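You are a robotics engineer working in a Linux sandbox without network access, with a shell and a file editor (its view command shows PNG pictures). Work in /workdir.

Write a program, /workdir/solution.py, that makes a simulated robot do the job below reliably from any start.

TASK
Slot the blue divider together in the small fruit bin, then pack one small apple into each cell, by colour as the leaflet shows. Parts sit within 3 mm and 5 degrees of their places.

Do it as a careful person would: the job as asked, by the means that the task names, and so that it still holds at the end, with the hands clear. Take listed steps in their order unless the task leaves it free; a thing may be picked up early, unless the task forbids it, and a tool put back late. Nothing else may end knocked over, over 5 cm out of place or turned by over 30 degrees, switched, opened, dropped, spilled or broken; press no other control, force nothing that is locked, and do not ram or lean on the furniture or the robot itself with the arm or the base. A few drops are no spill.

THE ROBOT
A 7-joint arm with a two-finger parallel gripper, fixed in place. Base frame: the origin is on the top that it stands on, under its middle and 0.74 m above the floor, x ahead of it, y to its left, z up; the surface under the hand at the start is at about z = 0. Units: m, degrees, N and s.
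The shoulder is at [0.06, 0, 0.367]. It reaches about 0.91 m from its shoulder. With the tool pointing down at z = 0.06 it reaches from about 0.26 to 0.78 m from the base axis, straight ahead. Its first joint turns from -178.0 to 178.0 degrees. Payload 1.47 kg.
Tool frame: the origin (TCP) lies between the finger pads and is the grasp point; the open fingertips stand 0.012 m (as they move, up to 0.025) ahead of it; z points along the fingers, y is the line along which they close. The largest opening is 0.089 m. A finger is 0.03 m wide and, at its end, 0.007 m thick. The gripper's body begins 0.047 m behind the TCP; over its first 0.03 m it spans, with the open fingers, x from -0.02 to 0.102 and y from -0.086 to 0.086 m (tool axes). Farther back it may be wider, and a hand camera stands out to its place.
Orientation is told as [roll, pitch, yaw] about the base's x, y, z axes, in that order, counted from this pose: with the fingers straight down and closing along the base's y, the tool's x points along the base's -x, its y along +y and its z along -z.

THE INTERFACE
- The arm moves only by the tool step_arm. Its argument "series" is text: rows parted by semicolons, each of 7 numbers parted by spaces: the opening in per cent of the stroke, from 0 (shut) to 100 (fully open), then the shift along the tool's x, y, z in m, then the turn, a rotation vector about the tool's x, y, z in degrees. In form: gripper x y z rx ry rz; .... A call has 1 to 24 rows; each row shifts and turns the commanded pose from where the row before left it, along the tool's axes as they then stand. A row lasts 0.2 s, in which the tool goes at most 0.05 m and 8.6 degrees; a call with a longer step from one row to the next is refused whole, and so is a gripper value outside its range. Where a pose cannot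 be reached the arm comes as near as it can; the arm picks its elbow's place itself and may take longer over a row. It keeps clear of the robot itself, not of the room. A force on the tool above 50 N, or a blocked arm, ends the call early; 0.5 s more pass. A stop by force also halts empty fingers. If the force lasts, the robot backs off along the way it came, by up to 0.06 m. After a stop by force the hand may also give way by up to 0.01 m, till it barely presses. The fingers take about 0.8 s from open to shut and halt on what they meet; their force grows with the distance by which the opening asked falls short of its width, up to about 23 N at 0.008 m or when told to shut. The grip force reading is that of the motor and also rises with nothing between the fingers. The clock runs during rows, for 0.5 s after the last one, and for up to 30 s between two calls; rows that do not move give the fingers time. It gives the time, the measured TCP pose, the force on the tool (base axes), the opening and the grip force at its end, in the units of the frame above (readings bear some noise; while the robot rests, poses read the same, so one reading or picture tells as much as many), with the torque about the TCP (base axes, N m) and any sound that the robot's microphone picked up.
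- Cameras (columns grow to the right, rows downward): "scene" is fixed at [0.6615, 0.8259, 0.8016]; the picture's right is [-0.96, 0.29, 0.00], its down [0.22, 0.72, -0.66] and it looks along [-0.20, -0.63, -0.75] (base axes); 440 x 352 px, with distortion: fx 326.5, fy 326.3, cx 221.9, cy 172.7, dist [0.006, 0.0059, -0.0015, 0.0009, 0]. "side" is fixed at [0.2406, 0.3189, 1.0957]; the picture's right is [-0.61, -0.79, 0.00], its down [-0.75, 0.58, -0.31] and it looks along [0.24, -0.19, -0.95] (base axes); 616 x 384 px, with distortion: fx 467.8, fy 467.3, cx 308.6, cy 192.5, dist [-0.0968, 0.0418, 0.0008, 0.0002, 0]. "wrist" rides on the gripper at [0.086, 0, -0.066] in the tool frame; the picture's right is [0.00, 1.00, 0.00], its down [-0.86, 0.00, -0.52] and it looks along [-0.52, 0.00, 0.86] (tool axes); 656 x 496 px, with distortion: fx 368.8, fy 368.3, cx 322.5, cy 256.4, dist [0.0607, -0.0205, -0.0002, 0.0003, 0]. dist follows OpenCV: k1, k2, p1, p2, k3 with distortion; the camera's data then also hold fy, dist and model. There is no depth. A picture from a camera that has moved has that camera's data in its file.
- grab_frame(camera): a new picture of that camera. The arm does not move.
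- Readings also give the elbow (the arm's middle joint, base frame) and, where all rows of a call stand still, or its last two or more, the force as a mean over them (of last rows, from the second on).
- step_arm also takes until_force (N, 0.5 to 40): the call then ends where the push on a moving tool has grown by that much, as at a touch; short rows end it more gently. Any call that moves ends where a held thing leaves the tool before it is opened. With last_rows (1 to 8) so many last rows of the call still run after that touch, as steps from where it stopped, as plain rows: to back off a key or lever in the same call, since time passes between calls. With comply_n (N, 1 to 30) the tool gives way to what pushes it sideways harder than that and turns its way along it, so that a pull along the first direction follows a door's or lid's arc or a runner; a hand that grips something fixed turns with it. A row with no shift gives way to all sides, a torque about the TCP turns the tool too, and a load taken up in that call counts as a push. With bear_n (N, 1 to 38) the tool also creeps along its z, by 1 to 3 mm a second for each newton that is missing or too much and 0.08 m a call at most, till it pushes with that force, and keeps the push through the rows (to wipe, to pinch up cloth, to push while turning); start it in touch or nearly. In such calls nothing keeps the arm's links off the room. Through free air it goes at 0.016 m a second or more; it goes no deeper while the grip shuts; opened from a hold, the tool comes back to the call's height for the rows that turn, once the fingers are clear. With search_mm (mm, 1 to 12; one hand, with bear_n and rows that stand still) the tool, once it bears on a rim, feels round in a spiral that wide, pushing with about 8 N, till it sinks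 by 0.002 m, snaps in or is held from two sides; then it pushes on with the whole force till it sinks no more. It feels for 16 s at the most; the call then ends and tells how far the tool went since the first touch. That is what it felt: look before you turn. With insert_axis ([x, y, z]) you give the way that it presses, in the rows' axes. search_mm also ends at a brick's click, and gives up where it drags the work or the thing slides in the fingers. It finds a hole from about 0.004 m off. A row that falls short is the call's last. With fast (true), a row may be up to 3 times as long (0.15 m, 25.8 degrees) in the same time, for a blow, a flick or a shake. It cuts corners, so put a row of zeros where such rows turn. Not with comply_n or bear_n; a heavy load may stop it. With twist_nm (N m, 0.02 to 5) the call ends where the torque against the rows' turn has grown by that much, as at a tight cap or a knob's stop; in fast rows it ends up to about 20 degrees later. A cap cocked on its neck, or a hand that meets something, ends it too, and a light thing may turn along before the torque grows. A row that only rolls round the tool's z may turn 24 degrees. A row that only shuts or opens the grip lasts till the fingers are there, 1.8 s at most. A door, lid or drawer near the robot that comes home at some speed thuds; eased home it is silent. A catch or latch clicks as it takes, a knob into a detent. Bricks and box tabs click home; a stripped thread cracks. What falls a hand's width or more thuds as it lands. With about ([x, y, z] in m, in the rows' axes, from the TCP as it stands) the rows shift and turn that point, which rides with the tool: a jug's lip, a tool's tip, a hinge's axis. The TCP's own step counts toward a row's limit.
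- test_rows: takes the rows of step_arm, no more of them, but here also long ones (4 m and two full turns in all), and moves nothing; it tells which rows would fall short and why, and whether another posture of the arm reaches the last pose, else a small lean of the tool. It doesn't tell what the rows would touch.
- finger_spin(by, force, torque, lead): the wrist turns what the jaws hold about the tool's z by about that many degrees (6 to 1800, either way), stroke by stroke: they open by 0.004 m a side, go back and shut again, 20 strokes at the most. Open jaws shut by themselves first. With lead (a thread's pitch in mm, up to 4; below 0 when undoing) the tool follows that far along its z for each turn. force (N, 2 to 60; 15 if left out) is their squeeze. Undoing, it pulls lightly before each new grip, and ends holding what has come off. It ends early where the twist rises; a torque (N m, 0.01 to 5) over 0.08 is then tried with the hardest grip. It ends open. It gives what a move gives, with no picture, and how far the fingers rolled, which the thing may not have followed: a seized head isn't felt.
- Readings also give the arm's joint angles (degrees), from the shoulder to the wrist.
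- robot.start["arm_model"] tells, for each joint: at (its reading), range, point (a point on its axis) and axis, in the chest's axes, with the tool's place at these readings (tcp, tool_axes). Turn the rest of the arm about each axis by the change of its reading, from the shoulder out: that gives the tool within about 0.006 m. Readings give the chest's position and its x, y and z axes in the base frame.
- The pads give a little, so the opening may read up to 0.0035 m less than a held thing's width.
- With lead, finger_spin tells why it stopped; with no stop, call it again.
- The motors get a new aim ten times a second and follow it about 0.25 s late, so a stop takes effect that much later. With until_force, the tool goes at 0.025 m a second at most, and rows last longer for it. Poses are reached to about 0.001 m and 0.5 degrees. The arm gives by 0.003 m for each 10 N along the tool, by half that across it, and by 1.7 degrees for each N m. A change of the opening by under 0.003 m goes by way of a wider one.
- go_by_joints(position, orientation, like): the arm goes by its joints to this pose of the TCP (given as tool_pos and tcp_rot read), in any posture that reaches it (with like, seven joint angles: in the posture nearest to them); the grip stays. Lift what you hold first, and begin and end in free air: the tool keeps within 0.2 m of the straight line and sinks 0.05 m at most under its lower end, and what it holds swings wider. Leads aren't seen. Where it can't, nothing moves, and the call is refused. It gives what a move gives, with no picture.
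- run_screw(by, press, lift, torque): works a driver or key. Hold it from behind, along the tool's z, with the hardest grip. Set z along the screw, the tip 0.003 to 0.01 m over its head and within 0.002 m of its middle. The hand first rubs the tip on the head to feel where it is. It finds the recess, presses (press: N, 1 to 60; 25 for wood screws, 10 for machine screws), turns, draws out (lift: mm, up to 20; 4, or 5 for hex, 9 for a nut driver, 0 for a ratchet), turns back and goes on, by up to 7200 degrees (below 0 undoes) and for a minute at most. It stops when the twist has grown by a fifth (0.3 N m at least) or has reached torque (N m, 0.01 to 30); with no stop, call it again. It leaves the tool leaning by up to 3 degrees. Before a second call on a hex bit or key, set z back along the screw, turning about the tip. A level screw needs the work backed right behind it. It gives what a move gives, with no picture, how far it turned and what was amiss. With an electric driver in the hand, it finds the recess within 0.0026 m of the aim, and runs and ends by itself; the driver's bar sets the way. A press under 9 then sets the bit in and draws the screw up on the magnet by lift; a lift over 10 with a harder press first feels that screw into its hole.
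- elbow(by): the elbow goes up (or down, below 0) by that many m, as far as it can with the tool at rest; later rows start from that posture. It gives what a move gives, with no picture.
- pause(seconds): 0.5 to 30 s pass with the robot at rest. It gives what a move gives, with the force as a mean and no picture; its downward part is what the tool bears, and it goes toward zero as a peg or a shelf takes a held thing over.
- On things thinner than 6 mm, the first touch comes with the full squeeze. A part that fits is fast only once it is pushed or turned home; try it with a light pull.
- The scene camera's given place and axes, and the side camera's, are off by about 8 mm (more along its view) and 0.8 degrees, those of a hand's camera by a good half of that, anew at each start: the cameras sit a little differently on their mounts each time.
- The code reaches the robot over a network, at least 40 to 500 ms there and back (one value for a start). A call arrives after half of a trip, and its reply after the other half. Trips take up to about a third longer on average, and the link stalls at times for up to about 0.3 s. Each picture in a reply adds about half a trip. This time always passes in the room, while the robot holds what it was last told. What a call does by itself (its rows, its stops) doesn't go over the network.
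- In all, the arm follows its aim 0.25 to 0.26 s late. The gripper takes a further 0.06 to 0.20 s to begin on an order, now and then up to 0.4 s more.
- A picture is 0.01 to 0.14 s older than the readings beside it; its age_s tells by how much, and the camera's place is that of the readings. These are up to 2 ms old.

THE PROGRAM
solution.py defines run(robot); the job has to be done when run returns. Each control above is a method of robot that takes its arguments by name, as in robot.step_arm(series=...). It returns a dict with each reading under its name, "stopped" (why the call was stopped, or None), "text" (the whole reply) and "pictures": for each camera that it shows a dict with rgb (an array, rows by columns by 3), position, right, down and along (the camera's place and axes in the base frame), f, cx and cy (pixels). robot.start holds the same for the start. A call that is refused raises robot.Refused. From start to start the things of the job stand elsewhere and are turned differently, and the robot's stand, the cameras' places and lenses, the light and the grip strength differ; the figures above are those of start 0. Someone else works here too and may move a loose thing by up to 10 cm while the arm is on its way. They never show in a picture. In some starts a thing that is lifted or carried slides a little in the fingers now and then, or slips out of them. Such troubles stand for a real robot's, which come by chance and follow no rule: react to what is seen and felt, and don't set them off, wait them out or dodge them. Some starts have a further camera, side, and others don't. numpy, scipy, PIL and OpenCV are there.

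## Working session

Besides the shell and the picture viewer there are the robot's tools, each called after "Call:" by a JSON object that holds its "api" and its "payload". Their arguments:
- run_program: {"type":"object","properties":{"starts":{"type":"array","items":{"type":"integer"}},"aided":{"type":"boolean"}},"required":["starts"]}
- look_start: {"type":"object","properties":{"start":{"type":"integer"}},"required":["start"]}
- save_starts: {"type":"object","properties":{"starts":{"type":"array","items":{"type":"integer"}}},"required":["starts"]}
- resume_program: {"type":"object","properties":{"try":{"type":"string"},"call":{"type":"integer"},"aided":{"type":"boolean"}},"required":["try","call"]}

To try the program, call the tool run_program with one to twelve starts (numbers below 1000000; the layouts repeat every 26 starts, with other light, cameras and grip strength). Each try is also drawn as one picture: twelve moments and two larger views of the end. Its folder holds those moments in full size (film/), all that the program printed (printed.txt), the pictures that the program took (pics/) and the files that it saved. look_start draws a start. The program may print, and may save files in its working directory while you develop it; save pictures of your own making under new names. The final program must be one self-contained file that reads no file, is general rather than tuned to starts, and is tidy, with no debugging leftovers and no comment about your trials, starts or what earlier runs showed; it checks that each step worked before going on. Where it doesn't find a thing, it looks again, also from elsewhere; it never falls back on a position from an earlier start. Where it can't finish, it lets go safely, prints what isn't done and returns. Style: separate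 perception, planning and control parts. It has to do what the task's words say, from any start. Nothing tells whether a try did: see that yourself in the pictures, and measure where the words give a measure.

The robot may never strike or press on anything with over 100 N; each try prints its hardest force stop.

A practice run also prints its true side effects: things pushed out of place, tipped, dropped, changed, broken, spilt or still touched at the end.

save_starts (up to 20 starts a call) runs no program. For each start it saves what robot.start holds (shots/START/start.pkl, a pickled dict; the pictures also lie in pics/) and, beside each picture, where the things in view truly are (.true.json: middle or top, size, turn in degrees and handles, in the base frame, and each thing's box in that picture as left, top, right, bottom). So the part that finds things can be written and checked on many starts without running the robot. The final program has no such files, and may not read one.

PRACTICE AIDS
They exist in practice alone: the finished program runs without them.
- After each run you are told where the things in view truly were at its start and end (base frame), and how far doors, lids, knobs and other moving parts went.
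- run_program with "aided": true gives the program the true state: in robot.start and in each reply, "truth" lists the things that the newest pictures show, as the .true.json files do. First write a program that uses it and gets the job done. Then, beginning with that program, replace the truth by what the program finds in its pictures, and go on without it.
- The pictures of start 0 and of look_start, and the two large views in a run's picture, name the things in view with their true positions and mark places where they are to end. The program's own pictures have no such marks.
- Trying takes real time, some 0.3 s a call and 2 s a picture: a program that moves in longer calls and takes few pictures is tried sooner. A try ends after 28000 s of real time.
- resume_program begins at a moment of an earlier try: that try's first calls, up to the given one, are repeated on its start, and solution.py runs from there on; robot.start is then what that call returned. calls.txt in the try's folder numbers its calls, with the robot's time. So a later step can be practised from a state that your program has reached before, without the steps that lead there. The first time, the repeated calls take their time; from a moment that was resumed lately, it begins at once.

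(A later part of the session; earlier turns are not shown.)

```bash
cd /workdir && cat src/20_plan.py
```

```text
# ======================================================================================
# Planning
# ======================================================================================

SHOULDER = np.array([0.06, 0.0])
OPEN = 0.089
CAMERA_PLACE = np.array([0.086, 0.0, -0.066])
TRAVEL_HEIGHT = 0.14
MARGIN = 0.010

STRIP_GRIP_DEPTH = 0.024      # how far the fingertips reach down a strip
STRIP_OPENING = 0.034
APPLE_IN_HAND = 0.013         # how far an apple's middle is ahead of the TCP
APPLE_OPENING = 0.070
CELL_OPENING = 0.058


class Grasp(namedtuple("Grasp", "pose in_hand opening bend", defaults=[np.zeros(3)])):
    """How to take a thing: the tool's pose, the thing's pose in the tool, the opening, and the
    shift that the thing needs before it can go straight up."""

    @property
    def near(self):
        """The pose on the way in that is just clear of the thing."""
        return self.pose.shifted(-0.045 * self.pose.R[:, 2])

    @property
    def high(self):
        return self.near.at_height(self.pose.p[2] + 0.09)

    @property
    def lift(self):
        return way_up(self.bend)

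    @property
    def poses(self):
        return [self.pose, self.near, self.high, *[self.pose.shifted(by) for by in self.lift[::2]]]


def fingertip(opening):
    """How far the fingertips stand ahead of the TCP."""
    return float(np.interp(opening, [0.0, 0.018, 0.036, 0.062, OPEN], [0.0247, 0.0252, 0.0245, 0.0206, 0.0124]))


def tool_axes(yaw, lean=(0.0, 0.0, 0.0)):
    """The tool pointing down at a yaw, then leaned by a level rotation vector."""
    return turn_by(lean) @ turn("z", yaw) @ TOOL_DOWN


def azimuth(point):
    return bearing(point[:2] - SHOULDER)


def to_polar(pose):
    """Azimuth, radius, height, wrist turn and the two parts of the lean, as the shoulder sees them."""
    around = azimuth(pose.p)
    axis = np.cross(-UP, pose.R[:, 2])
    lean = axis * np.degrees(np.arccos(np.clip(-pose.R[2, 2], -1, 1))) / max(np.linalg.norm(axis), 1e-9)
    yaw = Pose(pose.p, turn_by(-lean) @ pose.R @ TOOL_DOWN).heading
    return np.array([around, np.linalg.norm(pose.p[:2] - SHOULDER), pose.p[2], wrap(180 + around - yaw),
                     *(lean @ turn("z", around))[:2]])


def wrist_turn(pose):
    """About how far the last joint is turned from its middle."""
    return wrap(180 + azimuth(pose.p) - bearing(pose.R[:, 1]) + 90)


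def from_polar(polar):
    around, radius, z, wrist, lean_x, lean_y = polar
    axes = turn("z", around)
    return Pose(np.append(SHOULDER, z) + radius * axes[:, 0], tool_axes(180 + around - wrist, axes @ [lean_x, lean_y, 0]))


def way_up(bend):
    """Shifts that lead a thing out of its place, the last one clear of everything."""
    return np.array([bend, [*bend[:2], 0.045], [*bend[:2], 0.095 + bend[2] / 2]])


def polyline(corners):
    """Points along straight lines from the origin through the corners."""
    return np.vstack([np.linspace(a, b, 5) for a, b in zip([np.zeros(3), *corners], corners)])


def finger_boxes(opening):
    tip, half = fingertip(opening), opening / 2
    parts = [(0.015, 0.0066, tip - 0.042, tip),                   # plate
             (0.0075, 0.0137, tip - 0.042, tip - 0.0085),         # rib on its back
             (0.018, 0.020, -0.047, tip - 0.042)]                 # knuckle
    return ([((-x, half, z0), (x, half + thick, z1)) for x, thick, z0, z1 in parts]
            + [((-x, -half - thick, z0), (x, -half, z1)) for x, thick, z0, z1 in parts])


def body_boxes(opening):
    span = float(np.interp(opening, [0.0, 0.034, OPEN], [0.045, 0.053, 0.087]))
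    return [((-0.020, -span, -0.085), (0.020, span, -0.047)),     # linkage
            ((-0.040, -0.065, -0.160), (0.040, 0.065, -0.075)),   # housing
            ((0.068, -0.020, -0.105), (0.104, 0.020, -0.055)),    # camera
            ((0.040, -0.020, -0.160), (0.122, 0.020, -0.082)),    # its back and bracket
            ((-0.075, -0.030, -0.170), (-0.040, 0.030, -0.090)),  # box on the other side
            ((-0.050, -0.050, -0.300), (0.050, 0.050, -0.160))]   # wrist


def box_points(boxes):
    return np.vstack([grid(*[np.linspace(a, b, 2 + int((b - a) / 0.04)) for a, b in zip(*box)]) for box in boxes])


@functools.lru_cache
def finger_edges(opening):
    return np.vstack([grid(*np.array([low, high]).T[:2], np.linspace(low[2], high[2], 12))
                      for low, high in finger_boxes(opening)])


def finger_room(pose, opening, cell):
    """How far the fingers keep from the walls of a cell, with the tool's pose in the bin's frame."""
    points, gaps = pose.apply(finger_edges(opening)), []
    for axis, side in itertools.product((0, 1), SIDES):
        if cell[axis] == side:
            wall, top = BIN_INNER[axis], BIN_RIM
        else:
            wall, top = (2 * side * cell[axis] + 1) * GROOVES[axis] - STRIP_THICKNESS / 2, BIN_FLOOR + STRIP_HEIGHT
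        gaps.append(np.maximum(wall - side * points[:, axis], points[:, 2] - top).min())
    return min(gaps)


def hand_room(poses, opening, clutter):
    """How far the hand keeps from the table and from the clutter's points in all of the poses."""
    clutter = clutter[np.linalg.norm(clutter - poses[0].p, axis=1) < 0.16]
    points = np.vstack([pose.local(clutter) for pose in poses] + [[9, 9, 9]])
    gaps = [box_distance(points, box).min() for box in finger_boxes(opening) + body_boxes(opening)]
    return min(*gaps, poses[0].apply(finger_edges(opening))[:, 2].min())


def strip_hold(offset=0.0, lean=0.0):
    """The pose in the tool of a strip that is held by its top edge, off its middle and leaning along it."""
    reach = STRIP_GRIP_DEPTH / 2
    hand = Pose(np.array([offset, 0, reach]), turn("y", lean) @ TOOL_DOWN) @ upright(0, 0, reach - fingertip(0), 0)
    return hand.inverse() @ upright(0, 0, STRIP_GRIP_DEPTH - STRIP_HEIGHT / 2, 0)


def apple_hold(lean, offset=0.0):
    """The pose in the tool of an upright apple that is held with the tool leaning."""
    return Pose(np.array([offset, 0, APPLE_IN_HAND + 0.0001 * abs(lean)]), (turn("y", lean) @ TOOL_DOWN).T)


class Kinematics:
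    """The arm's joints for tool poses, with the elbow kept upright."""

    LOW = np.array([-170, -110, -45, 30, -150, -85, -162])
    HIGH = np.array([170, 112, 45, 177, 150, 170, 162])
    EASE = np.array([1, 1, 0.3, 1, 1, 1, 1])

    def __init__(self, start):
        model, chest = start["arm_model"], np.array(start["chest position"], float)
        self.at = np.array(model["at"], float)
        self.points = np.array(model["point"], float) + chest
        self.axes = unit(np.array(model["axis"], float))
        self.tool = Pose(np.array(model["tcp"], float) + chest, np.array(model["tool_axes"], float).T)

    def forward(self, joints):
        """For rows of joint angles: the tool's place and axes, and each joint's point and axis."""
        R, t = np.tile(np.eye(3), (len(joints), 1, 1)), np.zeros((len(joints), 3))
        points, axes = [], []
        for i in range(7):
            points.append(R @ self.points[i] + t)
            axes.append(R @ self.axes[i])
            R = R @ Rotation.from_rotvec(np.radians(joints[:, i:i + 1] - self.at[i]) * self.axes[i]).as_matrix()
            t = points[-1] - R @ self.points[i]
        return R @ self.tool.p + t, R @ self.tool.R, np.stack(points, 1), np.stack(axes, 1)

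    def solve(self, poses):
        """Joint angles for each pose, whether they reach it within range, and the joints' points."""
        p, R = np.array([pose.p for pose in poses]), np.array([pose.R for pose in poses])
        polar = np.array([to_polar(pose) for pose in poses])
        far = np.clip((polar[:, 1] - 0.3) / 0.45, 0, 1)
        zero = np.zeros(len(poses))
        joints = np.column_stack([polar[:, 0], 70 * far - 10, zero, 155 - 85 * far, zero, 45 + zero, polar[:, 3]])
        for _ in range(25):
            place, axes, points, lines = self.forward(joints)
            error = np.hstack([p - place, 0.2 * Rotation.from_matrix(R @ axes.transpose(0, 2, 1)).as_rotvec()])
            J = np.concatenate([np.cross(lines, place[:, None] - points), 0.2 * lines], -1) * self.EASE[:, None]
            step = np.linalg.solve(J @ J.transpose(0, 2, 1) + 2e-5 * np.eye(7), J @ error[..., None])[..., 0]
            step = np.degrees(step) * self.EASE
            joints += step * np.minimum(1, 20 / (np.abs(step).max(1, keepdims=True) + 1e-9))
        reached = (np.linalg.norm(error, axis=1) < 0.0005) & ((joints > self.LOW) & (joints < self.HIGH)).all(1)
        return joints, reached & (np.abs(polar[:, 3]) < 165), points


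class Planner:
    """Chooses poses and routes that the arm reaches and that keep it off the room."""

    def __init__(self, start):
        self.kinematics = Kinematics(start)
        self.leaflet = None
        self.leaflet_margin = 0.0
        self.tried = []

    def room_distance(self, points):
        distance = np.minimum.reduce([box_distance(points, box) for box in (PLATE, POLE, COLUMN)])
        return np.minimum(distance, self.leaflet_distance(points))

    def leaflet_distance(self, points):
        """How far the points keep from the leaflet and from the unseen room behind it."""
        lean = np.radians(LEAFLET_LEAN)
        top = LEAFLET_SHEET * np.cos(lean)
        if self.leaflet is None:
            return np.maximum(points[..., 2] - top, 0.45 - np.hypot(points[..., 0], points[..., 1]))
        x, y, z = np.moveaxis(self.leaflet.local(points), -1, 0)
        sides = [np.abs(x) - LEAFLET_WIDTH / 2, z - top, y - LEAFLET_DEPTH, z * np.sin(lean) - y * np.cos(lean)]
        return np.minimum(np.maximum.reduce(sides) - self.leaflet_margin, LEAFLET_DEPTH - 0.05 - y)

    def room_corners(self):
        corners = grid(*np.array(PLATE).T)
        if self.leaflet is None:
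            return corners
        sheet = grid(LEAFLET_WIDTH * np.array([-0.5, 0.5]), np.linspace(0, LEAFLET_SHEET, 12))
        return np.vstack([corners, self.leaflet.apply(on_sheet(sheet))])

    def clearance(self, poses, opening, load=None, travelling=False, floor=LOW_THINGS):
        """For each pose, how far the hand, its load and the forearm keep from things; -1 if out of reach."""
        _, reached, joints = self.kinematics.solve(poses)
        fingers, body = box_points(finger_boxes(opening)), box_points(body_boxes(opening))
        corners = self.room_corners()
        corners = np.array([pose.local(corners) for pose in poses])
        if load is not None:
            fingers = np.vstack([fingers, load])
        fingers, body = (np.array([pose.apply(part) for pose in poses]) for part in (fingers, body))
        forearm = joints[:, 4:5] + np.linspace(0, 1, 6)[:, None] * (joints[:, 3:4] - joints[:, 4:5])
        gaps = [self.room_distance(fingers), self.room_distance(body), self.leaflet_distance(forearm) - 0.06,
                forearm[..., 2] - 0.06 - LOW_THINGS, body[..., 2] - floor + MARGIN]
        gaps += [box_distance(corners, box) for box in finger_boxes(opening) + body_boxes(opening)]
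        if travelling:
            gaps.append(fingers[..., 2] - LOW_THINGS)
        return np.where(reached, np.min([gap.min(1) for gap in gaps], axis=0), -1.0)

    def route(self, start, goal, opening, load=None):
        """Poses that lead from start to goal: round the shoulder, higher or closer in where needed."""
        ends = to_polar(start), to_polar(goal)
        needed = min(2 * MARGIN, self.clearance([start, goal], opening, load, True).clip(0.004).min() - 0.002)
        best = None
        for height, widest in sorted(itertools.product((0, 0.19, 0.25, 0.35), (1, 0.6, 0.5, 0.42, 0.35)),
                                     key=lambda way: way[0] + 1 - way[1]):
            keys = [ends[0]]
            for end in ends:
                key = end.copy()
                key[1], key[2] = np.clip(end[1], 0.3 if height else 0, widest), max(end[2], height)
                key[4:] *= end[1] <= widest
                keys.append(key)
            path = self.polar_path(keys + [ends[1]])
            gap = self.clearance(path[min(1, len(path) - 1):], opening, load, True).min()
            if gap >= needed:
                return path
            if best is None or gap > best[0]:
                best = gap, path
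        if best[0] < 0:
            raise OutOfReach("no clear way for the arm was found")
        return best[1]

    @staticmethod
    def polar_path(keys):
        path = []
        for a, b in zip(keys, keys[1:]):
            d = np.abs(b - a)
            length = np.linalg.norm([np.radians(d[0]) * max(a[1], b[1]), d[1], d[2]])
            angle = np.hypot((b[0] - a[0]) - (b[3] - a[3]), np.hypot(d[4], d[5]) + np.radians(d[0]) * 40)
            count = int(np.ceil(max(length / 0.042, angle / 7.5) - 1e-6))
            path += [from_polar(a + (b - a) * k / count) for k in range(1, count + 1)]
        return path or [from_polar(keys[-1])]

    def better_posture(self, pose, joints):
        """Joint angles with the elbow upright, if it has strayed and can safely swing back; else None."""
        upright_joints = self.kinematics.solve([pose])[0][0]
        if np.abs(upright_joints - joints).max() < 20:
            return None
        places, axes, _, _ = self.kinematics.forward(np.linspace(joints, upright_joints, 9))
        gaps = self.clearance([Pose(*pair) for pair in zip(places, axes)], OPEN, travelling=True)
        return upright_joints if gaps.min() > MARGIN else None

    def cheapest(self, purpose, options, opening, load=None, travelling=False, margin=MARGIN, floor=LOW_THINGS):
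        """Of (cost, poses, result) options, the result of the cheapest whose poses are all clear."""
        options = sorted(options, key=lambda option: option[0])
        for first in range(0, len(options), 60):
            batch = options[first:first + 60]
            gaps = self.clearance([pose for _, poses, _ in batch for pose in poses], opening, load, travelling, floor)
            parts = np.split(gaps, np.cumsum([len(poses) for _, poses, _ in batch])[:-1])
            for part, (_, _, result) in zip(parts, batch):
                if part.min() >= margin:
                    return result
        raise OutOfReach("no way to %s was found" % purpose)

    @staticmethod
    def can(plan, *arguments):
        try:
            plan(*arguments)
        except OutOfReach:
            return False
        return True

    def view_pose(self, target, distance, near, facing=UP, lean_cost=0.03, turn_cost=0.012, opening=OPEN, load=None):
        """A pose, like near if it can be, whose camera sees the target squarely, clear of the fingers."""
        sight = np.array([-np.sin(np.radians(22)), 0.0, np.cos(np.radians(22))])
        leans = [np.zeros(3)] + [size * turn("z", way)[:, 0] for size in (11, 22, 33) for way in range(0, 360, 30)]
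        wrists = np.append(np.arange(-150, 151, 30), to_polar(near)[3])
        options = []
        for wrist, lean in itertools.product(wrists, leans):
            yaw = 180 + azimuth(target) - wrist
            R = tool_axes(yaw, turn("z", yaw) @ lean)
            pose = Pose(target - R @ (CAMERA_PLACE + distance * sight), R)
            slant = np.degrees(np.arccos(np.clip(-facing @ R @ sight, -1, 1)))
            line = target + np.linspace(0.03, 0.15, 9)[:, None] * (R @ -sight)
            hidden = max(0.0, APPLE_RADIUS - box_distance(line, PLATE).min()) / 0.005
            cost = (slant / 12) ** 2 + hidden + lean_cost * np.linalg.norm(lean) + turn_cost * abs(wrist - wrists[-1])
            options.append((cost, [pose], pose))
        return self.cheapest("look at it", options, opening, load, True, 2 * MARGIN)

    def past_plate(self, points, margin, bends):
        """The first of the bends with which a thing's way up keeps its points off the plate; or None."""
        return next((bend for bend in bends
                     if box_distance(points + polyline(way_up(bend))[:, None], PLATE).min() > margin), None)

    def retry_cost(self, pose):
        """What speaks against a grasp that is like some that were tried before."""
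        return 3 * sum(level_distance(pose.p, other.p) < 0.02 and np.trace(pose.R.T @ other.R) > 2.92 for other in self.tried)

    def slide_past_plate(self, strip):
        """The shift along itself that a strip needs before it can go up past the plate."""
        slides = [by * side * strip.pose.R[:, 0] + min(by, 0.005) * UP for by in np.arange(0, 0.13, 0.005) for side in SIDES]
        bend = self.past_plate(strip.pose.apply(strip_face(strip.kind)), 0.006, slides)
        if bend is None:
            raise OutOfReach("the strip is under the plate")
        return bend

    def strip_grasp(self, strip, target):
        """How to take a strip from the rack so that it can be put at the target.

        To reach far, the tool leans along the strip or grips a long one off its middle. It leans
        across the strip only where that is not enough.
        """
        bend, options = self.slide_past_plate(strip), []
        hinge = strip.pose.apply([0, 0, STRIP_HEIGHT / 2]) - STRIP_GRIP_DEPTH * UP
        offsets = (0, -0.03, 0.03, -0.06, 0.06) if strip.kind == "long" else (0,)
        for offset, along in itertools.product(offsets, range(-36, 37, 6)):
            in_hand = strip_hold(offset, along)
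            if not self.can(self.strip_placing, in_hand, strip.kind, target):
                continue
            for half_turn, across in itertools.product((0, 180), range(-40, 41, 2)):
                leaning = upright(*hinge, strip.pose.heading + half_turn) @ rolled(across)
                pose = leaning @ upright(0, 0, STRIP_GRIP_DEPTH - STRIP_HEIGHT / 2, 0) @ in_hand.inverse()
                if across * (pose.R[:2, 1] @ (hinge[:2] - SHOULDER)) < 0:
                    continue
                grasp = Grasp(pose, in_hand, STRIP_OPENING, bend)
                cost = 4 * abs(across) + abs(along) + 500 * abs(offset) + 0.02 * abs(wrist_turn(pose))
                options.append((cost + self.retry_cost(pose), grasp.poses, grasp))
        return self.cheapest("take the strip", options, STRIP_OPENING, floor=RACK_FLOOR + STRIP_HEIGHT)

    def scoop_grasp(self, strip, target, clutter):
        """How to take a stray strip by its top edge.

        One finger goes under that edge, and rolls the strip up about the other edge as it closes.
        """
        roll, bend, options = roll_of(strip.pose), self.slide_past_plate(strip), []
        for offset in (0, -0.02, 0.02, -0.06, 0.06) if strip.kind == "long" else (0,):
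            in_hand = strip_hold(offset)
            if not self.can(self.strip_placing, in_hand, strip.kind, target):
                continue
            for half_turn, rise in itertools.product((0, 180), range(0, 46, 5)):
                pose = strip.pose @ rolled(-rise, -STRIP_HEIGHT / 2) @ upright(0, 0, 0, half_turn) @ in_hand.inverse()
                grasp = Grasp(pose, in_hand, 0.016 + 2 * STRIP_HEIGHT * np.sin(np.radians(rise)), bend)
                if roll - rise < 56:
                    room = hand_room([pose, grasp.near], grasp.opening, clutter)
                    cost = 0.1 * rise + 100 * abs(offset) + 0.01 * abs(wrist_turn(pose)) - 1000 * min(room, 0.008)
                    options += [(cost + self.retry_cost(pose), grasp.poses, grasp)] * bool(room > 0.002)
        return self.cheapest("take the strip by its top edge", options, APPLE_OPENING, floor=0.02)

    def edge_grasp(self, strip, clutter):
        """How to take a stray strip from above, between its two long edges."""
        level, bend, options = strip.pose @ rolled(-roll_of(strip.pose)), self.slide_past_plate(strip), []
        corners = strip.pose.apply(strip_corners(strip.kind))
        for offset, half_turn, across, along in itertools.product(
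                (0, -0.015, 0.015, -0.03, 0.03, -0.06, 0.06, -0.08, 0.08), (0, 180), range(-30, 31, 10), (0, -20, 20)):
            hand = level @ upright(offset, 0, 0, half_turn) @ Pose(np.zeros(3), turn("x", across) @ TOOL_DOWN)
            _, wide, deep = hand.local(corners).max(0)
            opening = 2 * wide + 0.009
            tip = hand @ upright(0, 0, deep - STRIP_THICKNESS, 0) @ Pose(np.zeros(3), turn("y", along))
            clear = tip @ upright(0, 0, -fingertip(opening) - 0.015 * abs(np.sin(np.radians(along))), 0)
            pose = clear @ upright(0, 0, 0.008, 0)
            grasp = Grasp(pose, pose.inverse() @ strip.pose, opening, bend)
            room = hand_room([clear, grasp.near], opening, clutter)
            cost = 0.2 * abs(across) + 0.4 * abs(along) + 100 * abs(offset) + 0.01 * abs(wrist_turn(pose)) - 1000 * min(room, 0.003)
            options += [(cost + self.retry_cost(pose), grasp.poses, grasp)] * bool(room > 0)
        return self.cheapest("take the strip by its edges", options, CELL_OPENING, floor=0.02)

    def corner_placing(self, strip, in_hand, bin_pose, target, clutter):
        """The tool's pose that lays the held stray strip over a corner of the bin, ready to be scooped up."""
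        options, roll = [], roll_of(strip.pose)
        corners = strip_corners(strip.kind)
        for sides in grid(SIDES, SIDES):
            chord = bin_pose @ upright(*sides * (BIN_INNER - 0.04), BIN_RIM, bearing(sides) - 90)
            held, flat = (chord.shifted(-rolled(by).apply(corners)[:, 2].min() * UP) @ rolled(by) for by in (roll, 90))
            pose = held @ in_hand.inverse()
            room = box_distance(flat.local(clutter[clutter[:, 2] > chord.p[2] + 0.001]), (corners.min(0), corners.max(0)))
            if self.can(self.scoop_grasp, Strip(strip.kind, flat), target, clutter):
                cost = 0.01 * abs(wrist_turn(pose)) - 300 * room.min(initial=0.02)
                options.append((cost, [pose, pose.shifted(0.11 * UP)], pose))
        return self.cheapest("lay the strip down", options, CELL_OPENING, in_hand.apply(strip_face(strip.kind)))

    def strip_placing(self, in_hand, kind, target):
        """The tool's pose that puts the held strip at the target, either way round."""
        poses = [target @ upright(0, 0, 0, half_turn) @ in_hand.inverse() for half_turn in (0, 180)]
        options = [(abs(wrist_turn(pose)), [pose, pose.shifted(0.11 * UP)], pose) for pose in poses]
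        return self.cheapest("put the strip in", options, STRIP_OPENING, in_hand.apply(strip_corners(kind)))

    def pressing(self, edge):
        """The tool's pose with the shut fingertips across a strip's top edge."""
        options = []
        for quarter_turn, lean in itertools.product((90, -90), range(-30, 31, 10)):
            R = edge.R @ turn("y", lean) @ turn("z", quarter_turn) @ TOOL_DOWN
            pose = Pose(edge.p - fingertip(0) * R[:, 2] + 0.007 * abs(np.sin(np.radians(lean))) * UP, R)
            options.append((abs(lean) + 0.02 * abs(wrist_turn(pose)), [pose, pose.shifted(0.05 * UP)], pose))
        return self.cheapest("press the strip", options, 0.0)

    def apple_grasp(self, apple, others, bin_pose, cell):
        """How to take an apple so that it can be set into the cell.

        The fingers close across the apple's narrow side and between its neighbours if they can.
        """
        neighbours = np.array([other.middle for other in others] + [[9, 9, 9]])
        holds = [(lean, 0) for lean in range(-35, 36, 5)] + [(lean, -0.008) for lean in (-10, -15, -20)]
        options = []
        for lean, offset in holds:
            in_hand = apple_hold(lean, offset)
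            if not self.can(self.apple_placing, in_hand, bin_pose, cell):
                continue
            for yaw in range(0, 360, 10):
                pose = upright(*apple.middle, yaw) @ in_hand.inverse()
                back = unit(1e-6 - pose.R[:, 2] * [1, 1, 0])
                bend = self.past_plate(apple.middle, APPLE_RADIUS + 0.003, np.arange(0, 0.041, 0.004)[:, None] * (back + UP))
                if bend is None:
                    continue
                grasp = Grasp(pose, in_hand, APPLE_OPENING, bend)
                ways = (([grasp.near.p - pose.p], APPLE_OPENING), (grasp.lift[:2], 2 * APPLE_RADIUS))
                gap = min(box_distance(pose.local(neighbours - polyline(way)[:, None]), box).min()
                          for way, opening in ways for box in finger_boxes(opening)) - APPLE_RADIUS
                cost = (0.25 * abs(lean) + 400 * abs(offset) + 100 * bend[2] + 1000 * max(0, 0.008 - gap)
                        + 300 * np.ptp(apple.outline @ pose.R[:2, 1]) + 0.012 * abs(wrist_turn(pose)))
                options.append((cost + self.retry_cost(pose), grasp.poses, grasp))
        return self.cheapest("take the apple", options, APPLE_OPENING)

    def cell_grasp(self, apple, bin_pose, source, cell):
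        """How to take an apple that lies in the source cell, so that it can be set into the cell.

        The fingers come down between it and the walls, and draw it to their middle as they close.
        """
        place, options = bin_pose.local(apple.middle), []
        for lean in range(-15, 16, 5):
            if not self.can(self.apple_placing, apple_hold(lean), bin_pose, cell):
                continue
            for yaw, share in itertools.product(range(0, 360, 10), (0, 0.4, 0.7, 1)):
                local = upright(*(place + share * (cell_middle(source) - place)), yaw) @ apple_hold(lean).inverse()
                offset, aside, _ = local.local(place)
                spare = finger_room(local, CELL_OPENING, source)
                needed = np.abs(apple.outline @ (bin_pose @ local).R[:2, 1]).max() + abs(aside) - CELL_OPENING / 2
                wider = np.clip((spare + needed) / 2, None, spare - 0.001)
                if wider > -0.002 and abs(offset) < 0.009:
                    pose = bin_pose @ local
                    grasp = Grasp(pose, apple_hold(lean, offset), CELL_OPENING + 2 * wider)
                    cost = 1000 * (needed - spare) + 200 * abs(offset) + 0.2 * abs(lean) + 0.005 * abs(wrist_turn(pose))
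                    options.append((cost + self.retry_cost(pose), grasp.poses, grasp))
        return self.cheapest("take the apple again", options, APPLE_OPENING)

    def apple_placing(self, in_hand, bin_pose, cell):
        """The tool's pose that sets the held apple into the cell, and how wide the fingers may open there."""
        options = []
        for yaw in range(0, 360, 5):
            local = upright(*cell_middle(cell), yaw) @ in_hand.inverse()
            spare = finger_room(local, CELL_OPENING, cell)
            if spare > -0.001:
                pose = bin_pose @ local
                options.append((0.01 * abs(wrist_turn(pose)) - 1000 * spare, [pose, pose.shifted(0.11 * UP)],
                                (pose, CELL_OPENING + 2 * spare)))
        return self.cheapest("put the apple in", options, CELL_OPENING)


def strip_relief(push, torque, kind, over_ribs):
    """A small move, in a strip's own axes, that frees it of what it meets on its way down; or None.

    The push and the torque act on its middle. An end may meet the bin's rim, or lower down the
    ribs of its groove, whose bevels then push it the right way.
    """
    resting_end = -np.sign(torque[1]) * (abs(torque[1]) > 0.15)
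    if abs(push[0]) > 2.6:
        return upright(0.001 * np.sign(push[0]), 0, 0, 0)
    if not resting_end:
        return None
    if over_ribs:
        return upright(-0.0015 * resting_end, 0, 0, 0)
    if abs(torque[2]) < 0.05:
        raise Setback("an end of the strip stands beside its groove")
    aside = 0.001 * np.sign(torque[2])
    return upright(0, resting_end * aside / 2, 0, np.degrees(aside / STRIP_LENGTH[kind]))


def next_apple_move(plan, cells, packed):
    """The cell that an apple is to come from (None: from outside) and its cell; None if all is done."""
    free = [cell for cell in cells if cell not in packed]
    for cell, apple in packed.items():
        if apple.colour != plan[cell]:
            homes = [home for home in free if plan[home] == apple.colour]
            if homes:
                return cell, homes[0]
    if free:
        return None, free[0]
    if any(apple.colour != plan[cell] for cell, apple in packed.items()):
        raise Unfinished("apples of the wrong colour fill each other's cells")
    return None
```

```bash
cd /workdir && sed -n 1,330p src/40_job.py
```

```text
# ======================================================================================
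# The job
# ======================================================================================

TRIES = 5
CENTRED = 0.0015              # how far from its cell's middle an apple may be left

# What the hand holds: its pose in the tool, points of its shape, the least opening that it leaves
# and how it was taken.
Load = namedtuple("Load", "in_hand points least_width grasp")


class Scout:
    """Finds the things with the cameras, and keeps track of where they are."""

    def __init__(self, robot, arm, planner):
        self.arm, self.planner = arm, planner
        self.first_pictures = {name: picture for name, picture in robot.start["pictures"].items() if name != "wrist"}
        self.mounts = {}
        self.load = None
        self.bin = self.bin_view = self.rack = self.strip_left_at = None
        self.racked, self.filled_slots = [], []
        self.sightings = []

    # ---- looking ---------------------------------------------------------------------

    def travel(self, goal):
        opening = round(self.arm.width, 3) if self.load else self.arm.opening
        self.arm.follow(self.planner.route(self.arm.aim, goal, opening, self.load and self.load.points))

    def look(self, camera="wrist"):
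        return View(self.arm.picture(camera), self.mounts.get(camera))

    def look_at(self, target, distance, near=None, **wishes):
        if self.load:
            wishes.update(opening=self.arm.width, load=self.load.points)
        else:
            self.arm.opening = OPEN
        goal = self.planner.view_pose(target, distance, near or self.arm.aim, **wishes)
        self.travel(goal)
        posture = None if self.load else self.planner.better_posture(goal, self.arm.joints)
        note("  joints", self.arm.joints - self.planner.kinematics.solve([goal])[0][0], posture is not None)
        if posture is not None:
            self.arm.take_posture(goal, posture)
        return self.look()

    def wide_views(self, last_place):
        """Ever more views in which to search for a thing."""
        if last_place is None:
            yield from (View(picture, self.mounts.get(name)) for name, picture in self.first_pictures.items())
        else:
            yield self.look_at(last_place, 0.45)
        yield from (self.look(name) for name in self.first_pictures)
        for radius, slant, azimuths in ((0.40, 0, (0, 45, 90, -45, -90)), (0.70, 0.7, (-75, -45, -15, 15, 45, 75))):
            for around in azimuths:
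                place = from_polar([around, radius, 0, 0, 0, 0]).p
                with contextlib.suppress(OutOfReach):
                    yield self.look_at(place, 0.48, facing=unit(UP - slant * turn("z", around)[:, 0]))

    def locate(self, what, places, spot, measure):
        """What measure finds at one of the places, or else at one that spot sees in a wide view."""
        wide = (place for view in self.wide_views(places[0] if places else None) for place in spot(view))
        for place in itertools.chain(places, wide):
            try:
                found = measure(place)
            except OutOfReach:
                continue
            if found is not None:
                return found
        raise Unfinished("%s was not found" % what)

    # ---- the first round ---------------------------------------------------------------

    def survey(self):
        """Finds the bin, reads the leaflet and calibrates the cameras."""
        polar = to_polar(self.arm.pose.at_height(0.36))
        self.arm.move(from_polar(polar))
        ready = from_polar([polar[0], 0.36, 0.36, 90 * np.sign(polar[3]), 0, 0])
        self.arm.take_posture(ready, self.planner.kinematics.solve([ready])[0][0])
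        self.bin = self.locate("the bin", [], self.bin_places, self.rough_bin)
        self.align_fixed_cameras()
        leaflet_view, (plan, order) = self.locate("the leaflet", [], self.leaflet_places, self.study_leaflet)
        self.bin, self.mounts["wrist"] = self.locate("the bin", [self.bin.p], self.bin_places, self.calibrate)
        self.align_fixed_cameras()
        leaflet_view.set_mount(self.mounts["wrist"])
        self.planner.leaflet = spot_leaflet(leaflet_view, self.planner.leaflet.p, 0.025) or self.planner.leaflet
        self.planner.leaflet_margin = 0.002
        self.bin = turned_like(self.bin, self.planner.leaflet)
        note("bin", self.bin.p, self.bin.heading, self.mounts["wrist"], "leaflet", self.planner.leaflet.apply([0, 0.1025, 0]), "".join(c[0] for c in plan.values()), order)
        return plan, order

    def align_fixed_cameras(self):
        for name, picture in self.first_pictures.items():
            self.mounts[name] = align_on_bin(View(picture), self.bin)

    def bin_places(self, view):
        pose = spot_bin(view)
        return [] if pose is None else [pose.p]

    def rough_bin(self, place):
        return spot_bin(self.look_at(place + BIN_RIM * UP, 0.38))

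    def calibrate(self, place):
        """The bin's pose and the hand camera's mount, from views round, beside and close over it."""
        side = np.sign(to_polar(self.arm.aim)[3]) or 1.0
        views, rough = [], None
        for wrist, distance, aside in ((90, 0.36, 0), (90, 0.33, 0.12), (90, 0.33, -0.12), (90, 0.2, 0),
                                       (-90, 0.2, 0), (-90, 0.33, 0.12), (-90, 0.33, -0.12)):
            near = from_polar([azimuth(place), 0.4, 0.3, side * wrist, 0, 0])
            views.append(self.look_at(place + BIN_RIM * UP + aside * near.R[:, 1], distance, near,
                                      turn_cost=0.1, lean_cost=0.3 if distance < 0.25 else 0.03))
            rough = rough or spot_bin(views[0])
            if rough is None:
                return None
            place = rough.p
        return calibrate_on_bin(views, rough)

    def leaflet_places(self, view):
        pose = spot_leaflet(view, self.bin.p, 0.5)
        return [] if pose is None else [pose]

    def study_leaflet(self, rough):
        """A view of the leaflet from the front and what it says; the planner learns its place."""
        self.planner.leaflet, self.planner.leaflet_margin = rough, 0.04
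        view = self.look_at(rough.apply(on_sheet([0.03, 0.14])), 0.38, facing=rough.R @ np.cross(*on_sheet(np.eye(2))))
        self.planner.leaflet, self.planner.leaflet_margin = spot_leaflet(view, rough.p, 0.15), 0.015
        reading = self.planner.leaflet and read_leaflet(view, self.planner.leaflet)
        return reading and (view, reading)

    # ---- the things, as they are now -----------------------------------------------------

    def inspect_bin(self):
        def measure(place):
            view = self.look_at(place * [1, 1, 0] + BIN_RIM * UP, 0.31)
            pose = fit_bin(view, self.bin)
            if pose is None:
                rough = spot_bin(view)
                pose = rough and fit_bin(view, turned_like(rough, self.bin).at_height(self.bin.p[2]))
            return pose and (pose, view)

        before = self.bin
        self.bin, self.bin_view = self.locate("the bin", [self.bin.p], self.bin_places, measure)
        note("bin moved", before.local(self.bin.p) * 1000, round(self.bin.heading - before.heading, 2))

    def packed_apples(self):
        """The apples in the bin by their cells: from the last look at it, and closer ones where in doubt."""
        packed = self.apples_by_cell(self.bin_view)
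        for cell in CELLS:
            if cell not in packed and not cell_is_empty(self.bin_view, self.bin, cell):
                note("closer look at", cell)
                packed = {**self.apples_by_cell(self.look_at(self.bin.apply(cell_middle(cell)), 0.22)), **packed}
        return packed

    def apples_by_cell(self, view):
        apples = find_apples(view, self.bin.p[2] + BIN_FLOOR + APPLE_MIDDLE)
        return {tuple(np.clip(np.round(self.bin.local(apple.middle)[:2] / CELL_PITCH), -1, 1).astype(int).tolist()): apple
                for apple in apples if self.in_bin(apple.middle)}

    def packed_apple(self, apple):
        """A packed apple, measured from right above."""
        view = self.look_at(apple.middle, 0.2)
        return measure_apple(view, apple.colour, apple.middle) if bin_is_there(view, self.bin) else None

    def in_bin(self, points):
        return (np.abs(self.bin.local(points)[..., :2]) < BIN_OUTER).all(-1)

    def on_leaflet(self, view, point):
        return behind_leaflet(view, self.planner.leaflet, point)

    def strips_in_place(self):
        return self.racked + [Strip(slot.kind, self.bin @ slot.pose) for slot in self.filled_slots]

    def clutter(self):
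        """Points on the bin's walls, on the strips that are in place and on the apples."""
        parts = [strip.pose.apply(strip_face(strip.kind)) for strip in self.strips_in_place()]
        parts += [apple.middle + APPLE_RADIUS * grid([-0.7, 0, 0.7], [-0.7, 0, 0.7], [0, 1.2]) for apple in self.sightings]
        return np.vstack([self.bin.apply(bin_walls()), *parts])

    def racked_strips(self, view):
        """The strips that the view shows standing in the rack; they are remembered for later."""
        strips = [strip for strip in find_standing_strips(view, self.bin.p[2] + RACK_FLOOR) if not self.in_bin(strip.pose.p)]
        for strip in strips:
            self.forget_strip(strip)
        self.racked += strips
        if strips:
            self.rack = np.mean([strip.pose.p for strip in self.racked], axis=0)
        note("strips", [(s.kind, s.pose.p, round(float(s.pose.heading), 1), round(roll_of(s.pose))) for s in strips])
        return strips

    def forget_strip(self, strip):
        self.racked = [other for other in self.racked if abs(strip.pose.local(other.pose.p)[1]) > 0.025]

    def stray_strip(self, kind, view, place):
        """The strip of the kind that has fallen near the place, if the view shows one; else None."""
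        def outline(view, reach):
            self.loose_apples(view)
            return stray_outline(view, self.strips_in_place(), lambda points: [
                level_distance(point, place) < reach and not self.on_leaflet(view, point) for point in points])

        first = outline(view, 0.25)
        if first is None:
            return None
        rough = stray_place(first)
        place, outlines = rough.p, []
        for slant in (0, -0.4, 0.4):
            outlines.append(outline(self.look_at(place, 0.34, facing=unit(UP + slant * rough.R[:, 1])), 0.15))
        outlines = [outline for outline in outlines if outline is not None]
        return fit_stray_strip(outlines, kind) if len(outlines) > 1 else None

    def find_strip(self, kind):
        """The next strip of the kind: one that fell or was laid down, or else the nearest in the rack."""
        def spot(view):
            def keep(points):
                outside = ~self.in_bin(points) & (np.hypot(points[:, 0], points[:, 1]) < 1.1)
                return outside & [not self.on_leaflet(view, point) for point in points]

            place = spot_colour(view, "blue", RACK_FLOOR + STRIP_HEIGHT / 2, keep)
            return [] if place is None else [place]

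        def measure(place):
            for distance in (0.36, 0.42):
                view = self.look_at(place, distance)
                wanted = [strip for strip in self.racked_strips(view) if strip.kind == kind]
                stray = (self.strip_left_at is not None or not wanted) and self.stray_strip(kind, view, place)
                if stray or wanted:
                    return stray or min(wanted, key=lambda strip: np.linalg.norm(strip.pose.p[:2] - SHOULDER))
                place = (spot(view) + [place])[0]
            return None

        places = [place for place in (self.strip_left_at, self.rack) if place is not None]
        return self.locate("a %s strip" % kind, places, spot, measure)

    def loose_apples(self, view):
        """The apples outside the bin in the view; they are remembered for later."""
        apples = [apple for apple in find_apples(view, self.bin.p[2] + TRAY_FLOOR + APPLE_MIDDLE)
                  if not self.in_bin(apple.middle) and not self.on_leaflet(view, apple.middle)]
        for apple in apples:
            self.forget_apple_at(apple.middle)
        self.sightings += apples
        return apples

    def forget_apple_at(self, place):
        self.sightings = [apple for apple in self.sightings if level_distance(apple.middle, place) > 0.04]

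    def find_apple(self, colour):
        """An apple of the colour outside the bin, measured from right above, and its neighbours."""
        def nearest_first(apples):
            places = [apple.middle for apple in apples if apple.colour == colour]
            return sorted(places, key=lambda place: level_distance(place, self.bin.p))

        def measure(place):
            for _ in range(3):
                self.forget_apple_at(place)
                seen = self.loose_apples(self.look_at(place, 0.2))
                wanted = [apple for apple in seen if apple.colour == colour]
                if not wanted:
                    return None
                apple = min(wanted, key=lambda apple: level_distance(apple.middle, place))
                if level_distance(apple.middle, place) < 0.025:
                    return apple, [other for other in self.sightings if other is not apple]
                place = apple.middle
            return None

        return self.locate("a %s apple" % colour, nearest_first(self.sightings),
                           lambda view: nearest_first(self.loose_apples(view)), measure)


class Job:
    """The steps of the job, each checked before the next."""

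    def __init__(self, robot):
        self.arm = Arm(robot)
        self.planner = Planner(robot.start)
        self.scout = Scout(robot, self.arm, self.planner)
        self.centred = {}
        self.left = ["reading the leaflet", "the divider", "packing the apples"]

    def do(self):
        plan, order = self.scout.survey()
        self.left.pop(0)
        self.build_divider()
        self.left.pop(0)
        self.pack_apples(plan, order)
        self.left.pop(0)

    def attempt(self, step, *arguments):
        """Runs a step and gives its result; after a setback that is None, with the hand empty and clear."""
        try:
            return step(*arguments)
        except Setback as setback:
            note("SETBACK", setback)
            self.let_go()
            return None

    # ---- holding things ----------------------------------------------------------------

    def approach(self, grasp):
        self.planner.tried.append(grasp.pose)
        self.arm.opening = grasp.opening
        self.scout.travel(grasp.high)
        self.arm.settle(grasp.near)

    def pick_up(self, thing, grasp, points, least_width):
        self.arm.grip(0)
        if self.arm.width < least_width:
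            self.arm.grip(grasp.opening)
            raise Setback("the fingers missed the %s" % thing)
        in_hand = grasp.in_hand.shifted(-grasp.pose.local(self.arm.pose.p) * [1, 0, 1])
        self.scout.load = Load(in_hand, in_hand.apply(points), least_width, grasp)
        note("gripped", thing, self.arm.width, in_hand.p * 1000, "polar", to_polar(grasp.pose))
        self.scout.look()  # DEV
        self.arm.follow(self.arm.path(*[(self.arm.aim.shifted(by), step) for by, step in zip(grasp.lift, (0.005, 0.005, 0.02))]))
        self.scout.look()  # DEV

    def holding(self):
        return self.scout.load is not None and self.arm.width > self.scout.load.least_width

    def release(self, opening):
        self.arm.grip(opening)
        self.scout.load = None
        self.arm.follow(self.arm.path((self.arm.aim.shifted(0.04 * UP), 0.008), (self.arm.aim.shifted(0.1 * UP), 0.02)))

    def let_go(self):
        """Puts what is held back where it came from, and lifts the hand clear."""
        if not self.holding():
            self.scout.load = None
        self.arm.send(self.arm.path((self.arm.pose.at_height(max(self.arm.pose.p[2], TRAVEL_HEIGHT)), 0.01)))
        if self.holding():
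            grasp = self.scout.load.grasp
            origin = grasp.pose.shifted(grasp.bend * [1, 1, 0])
```

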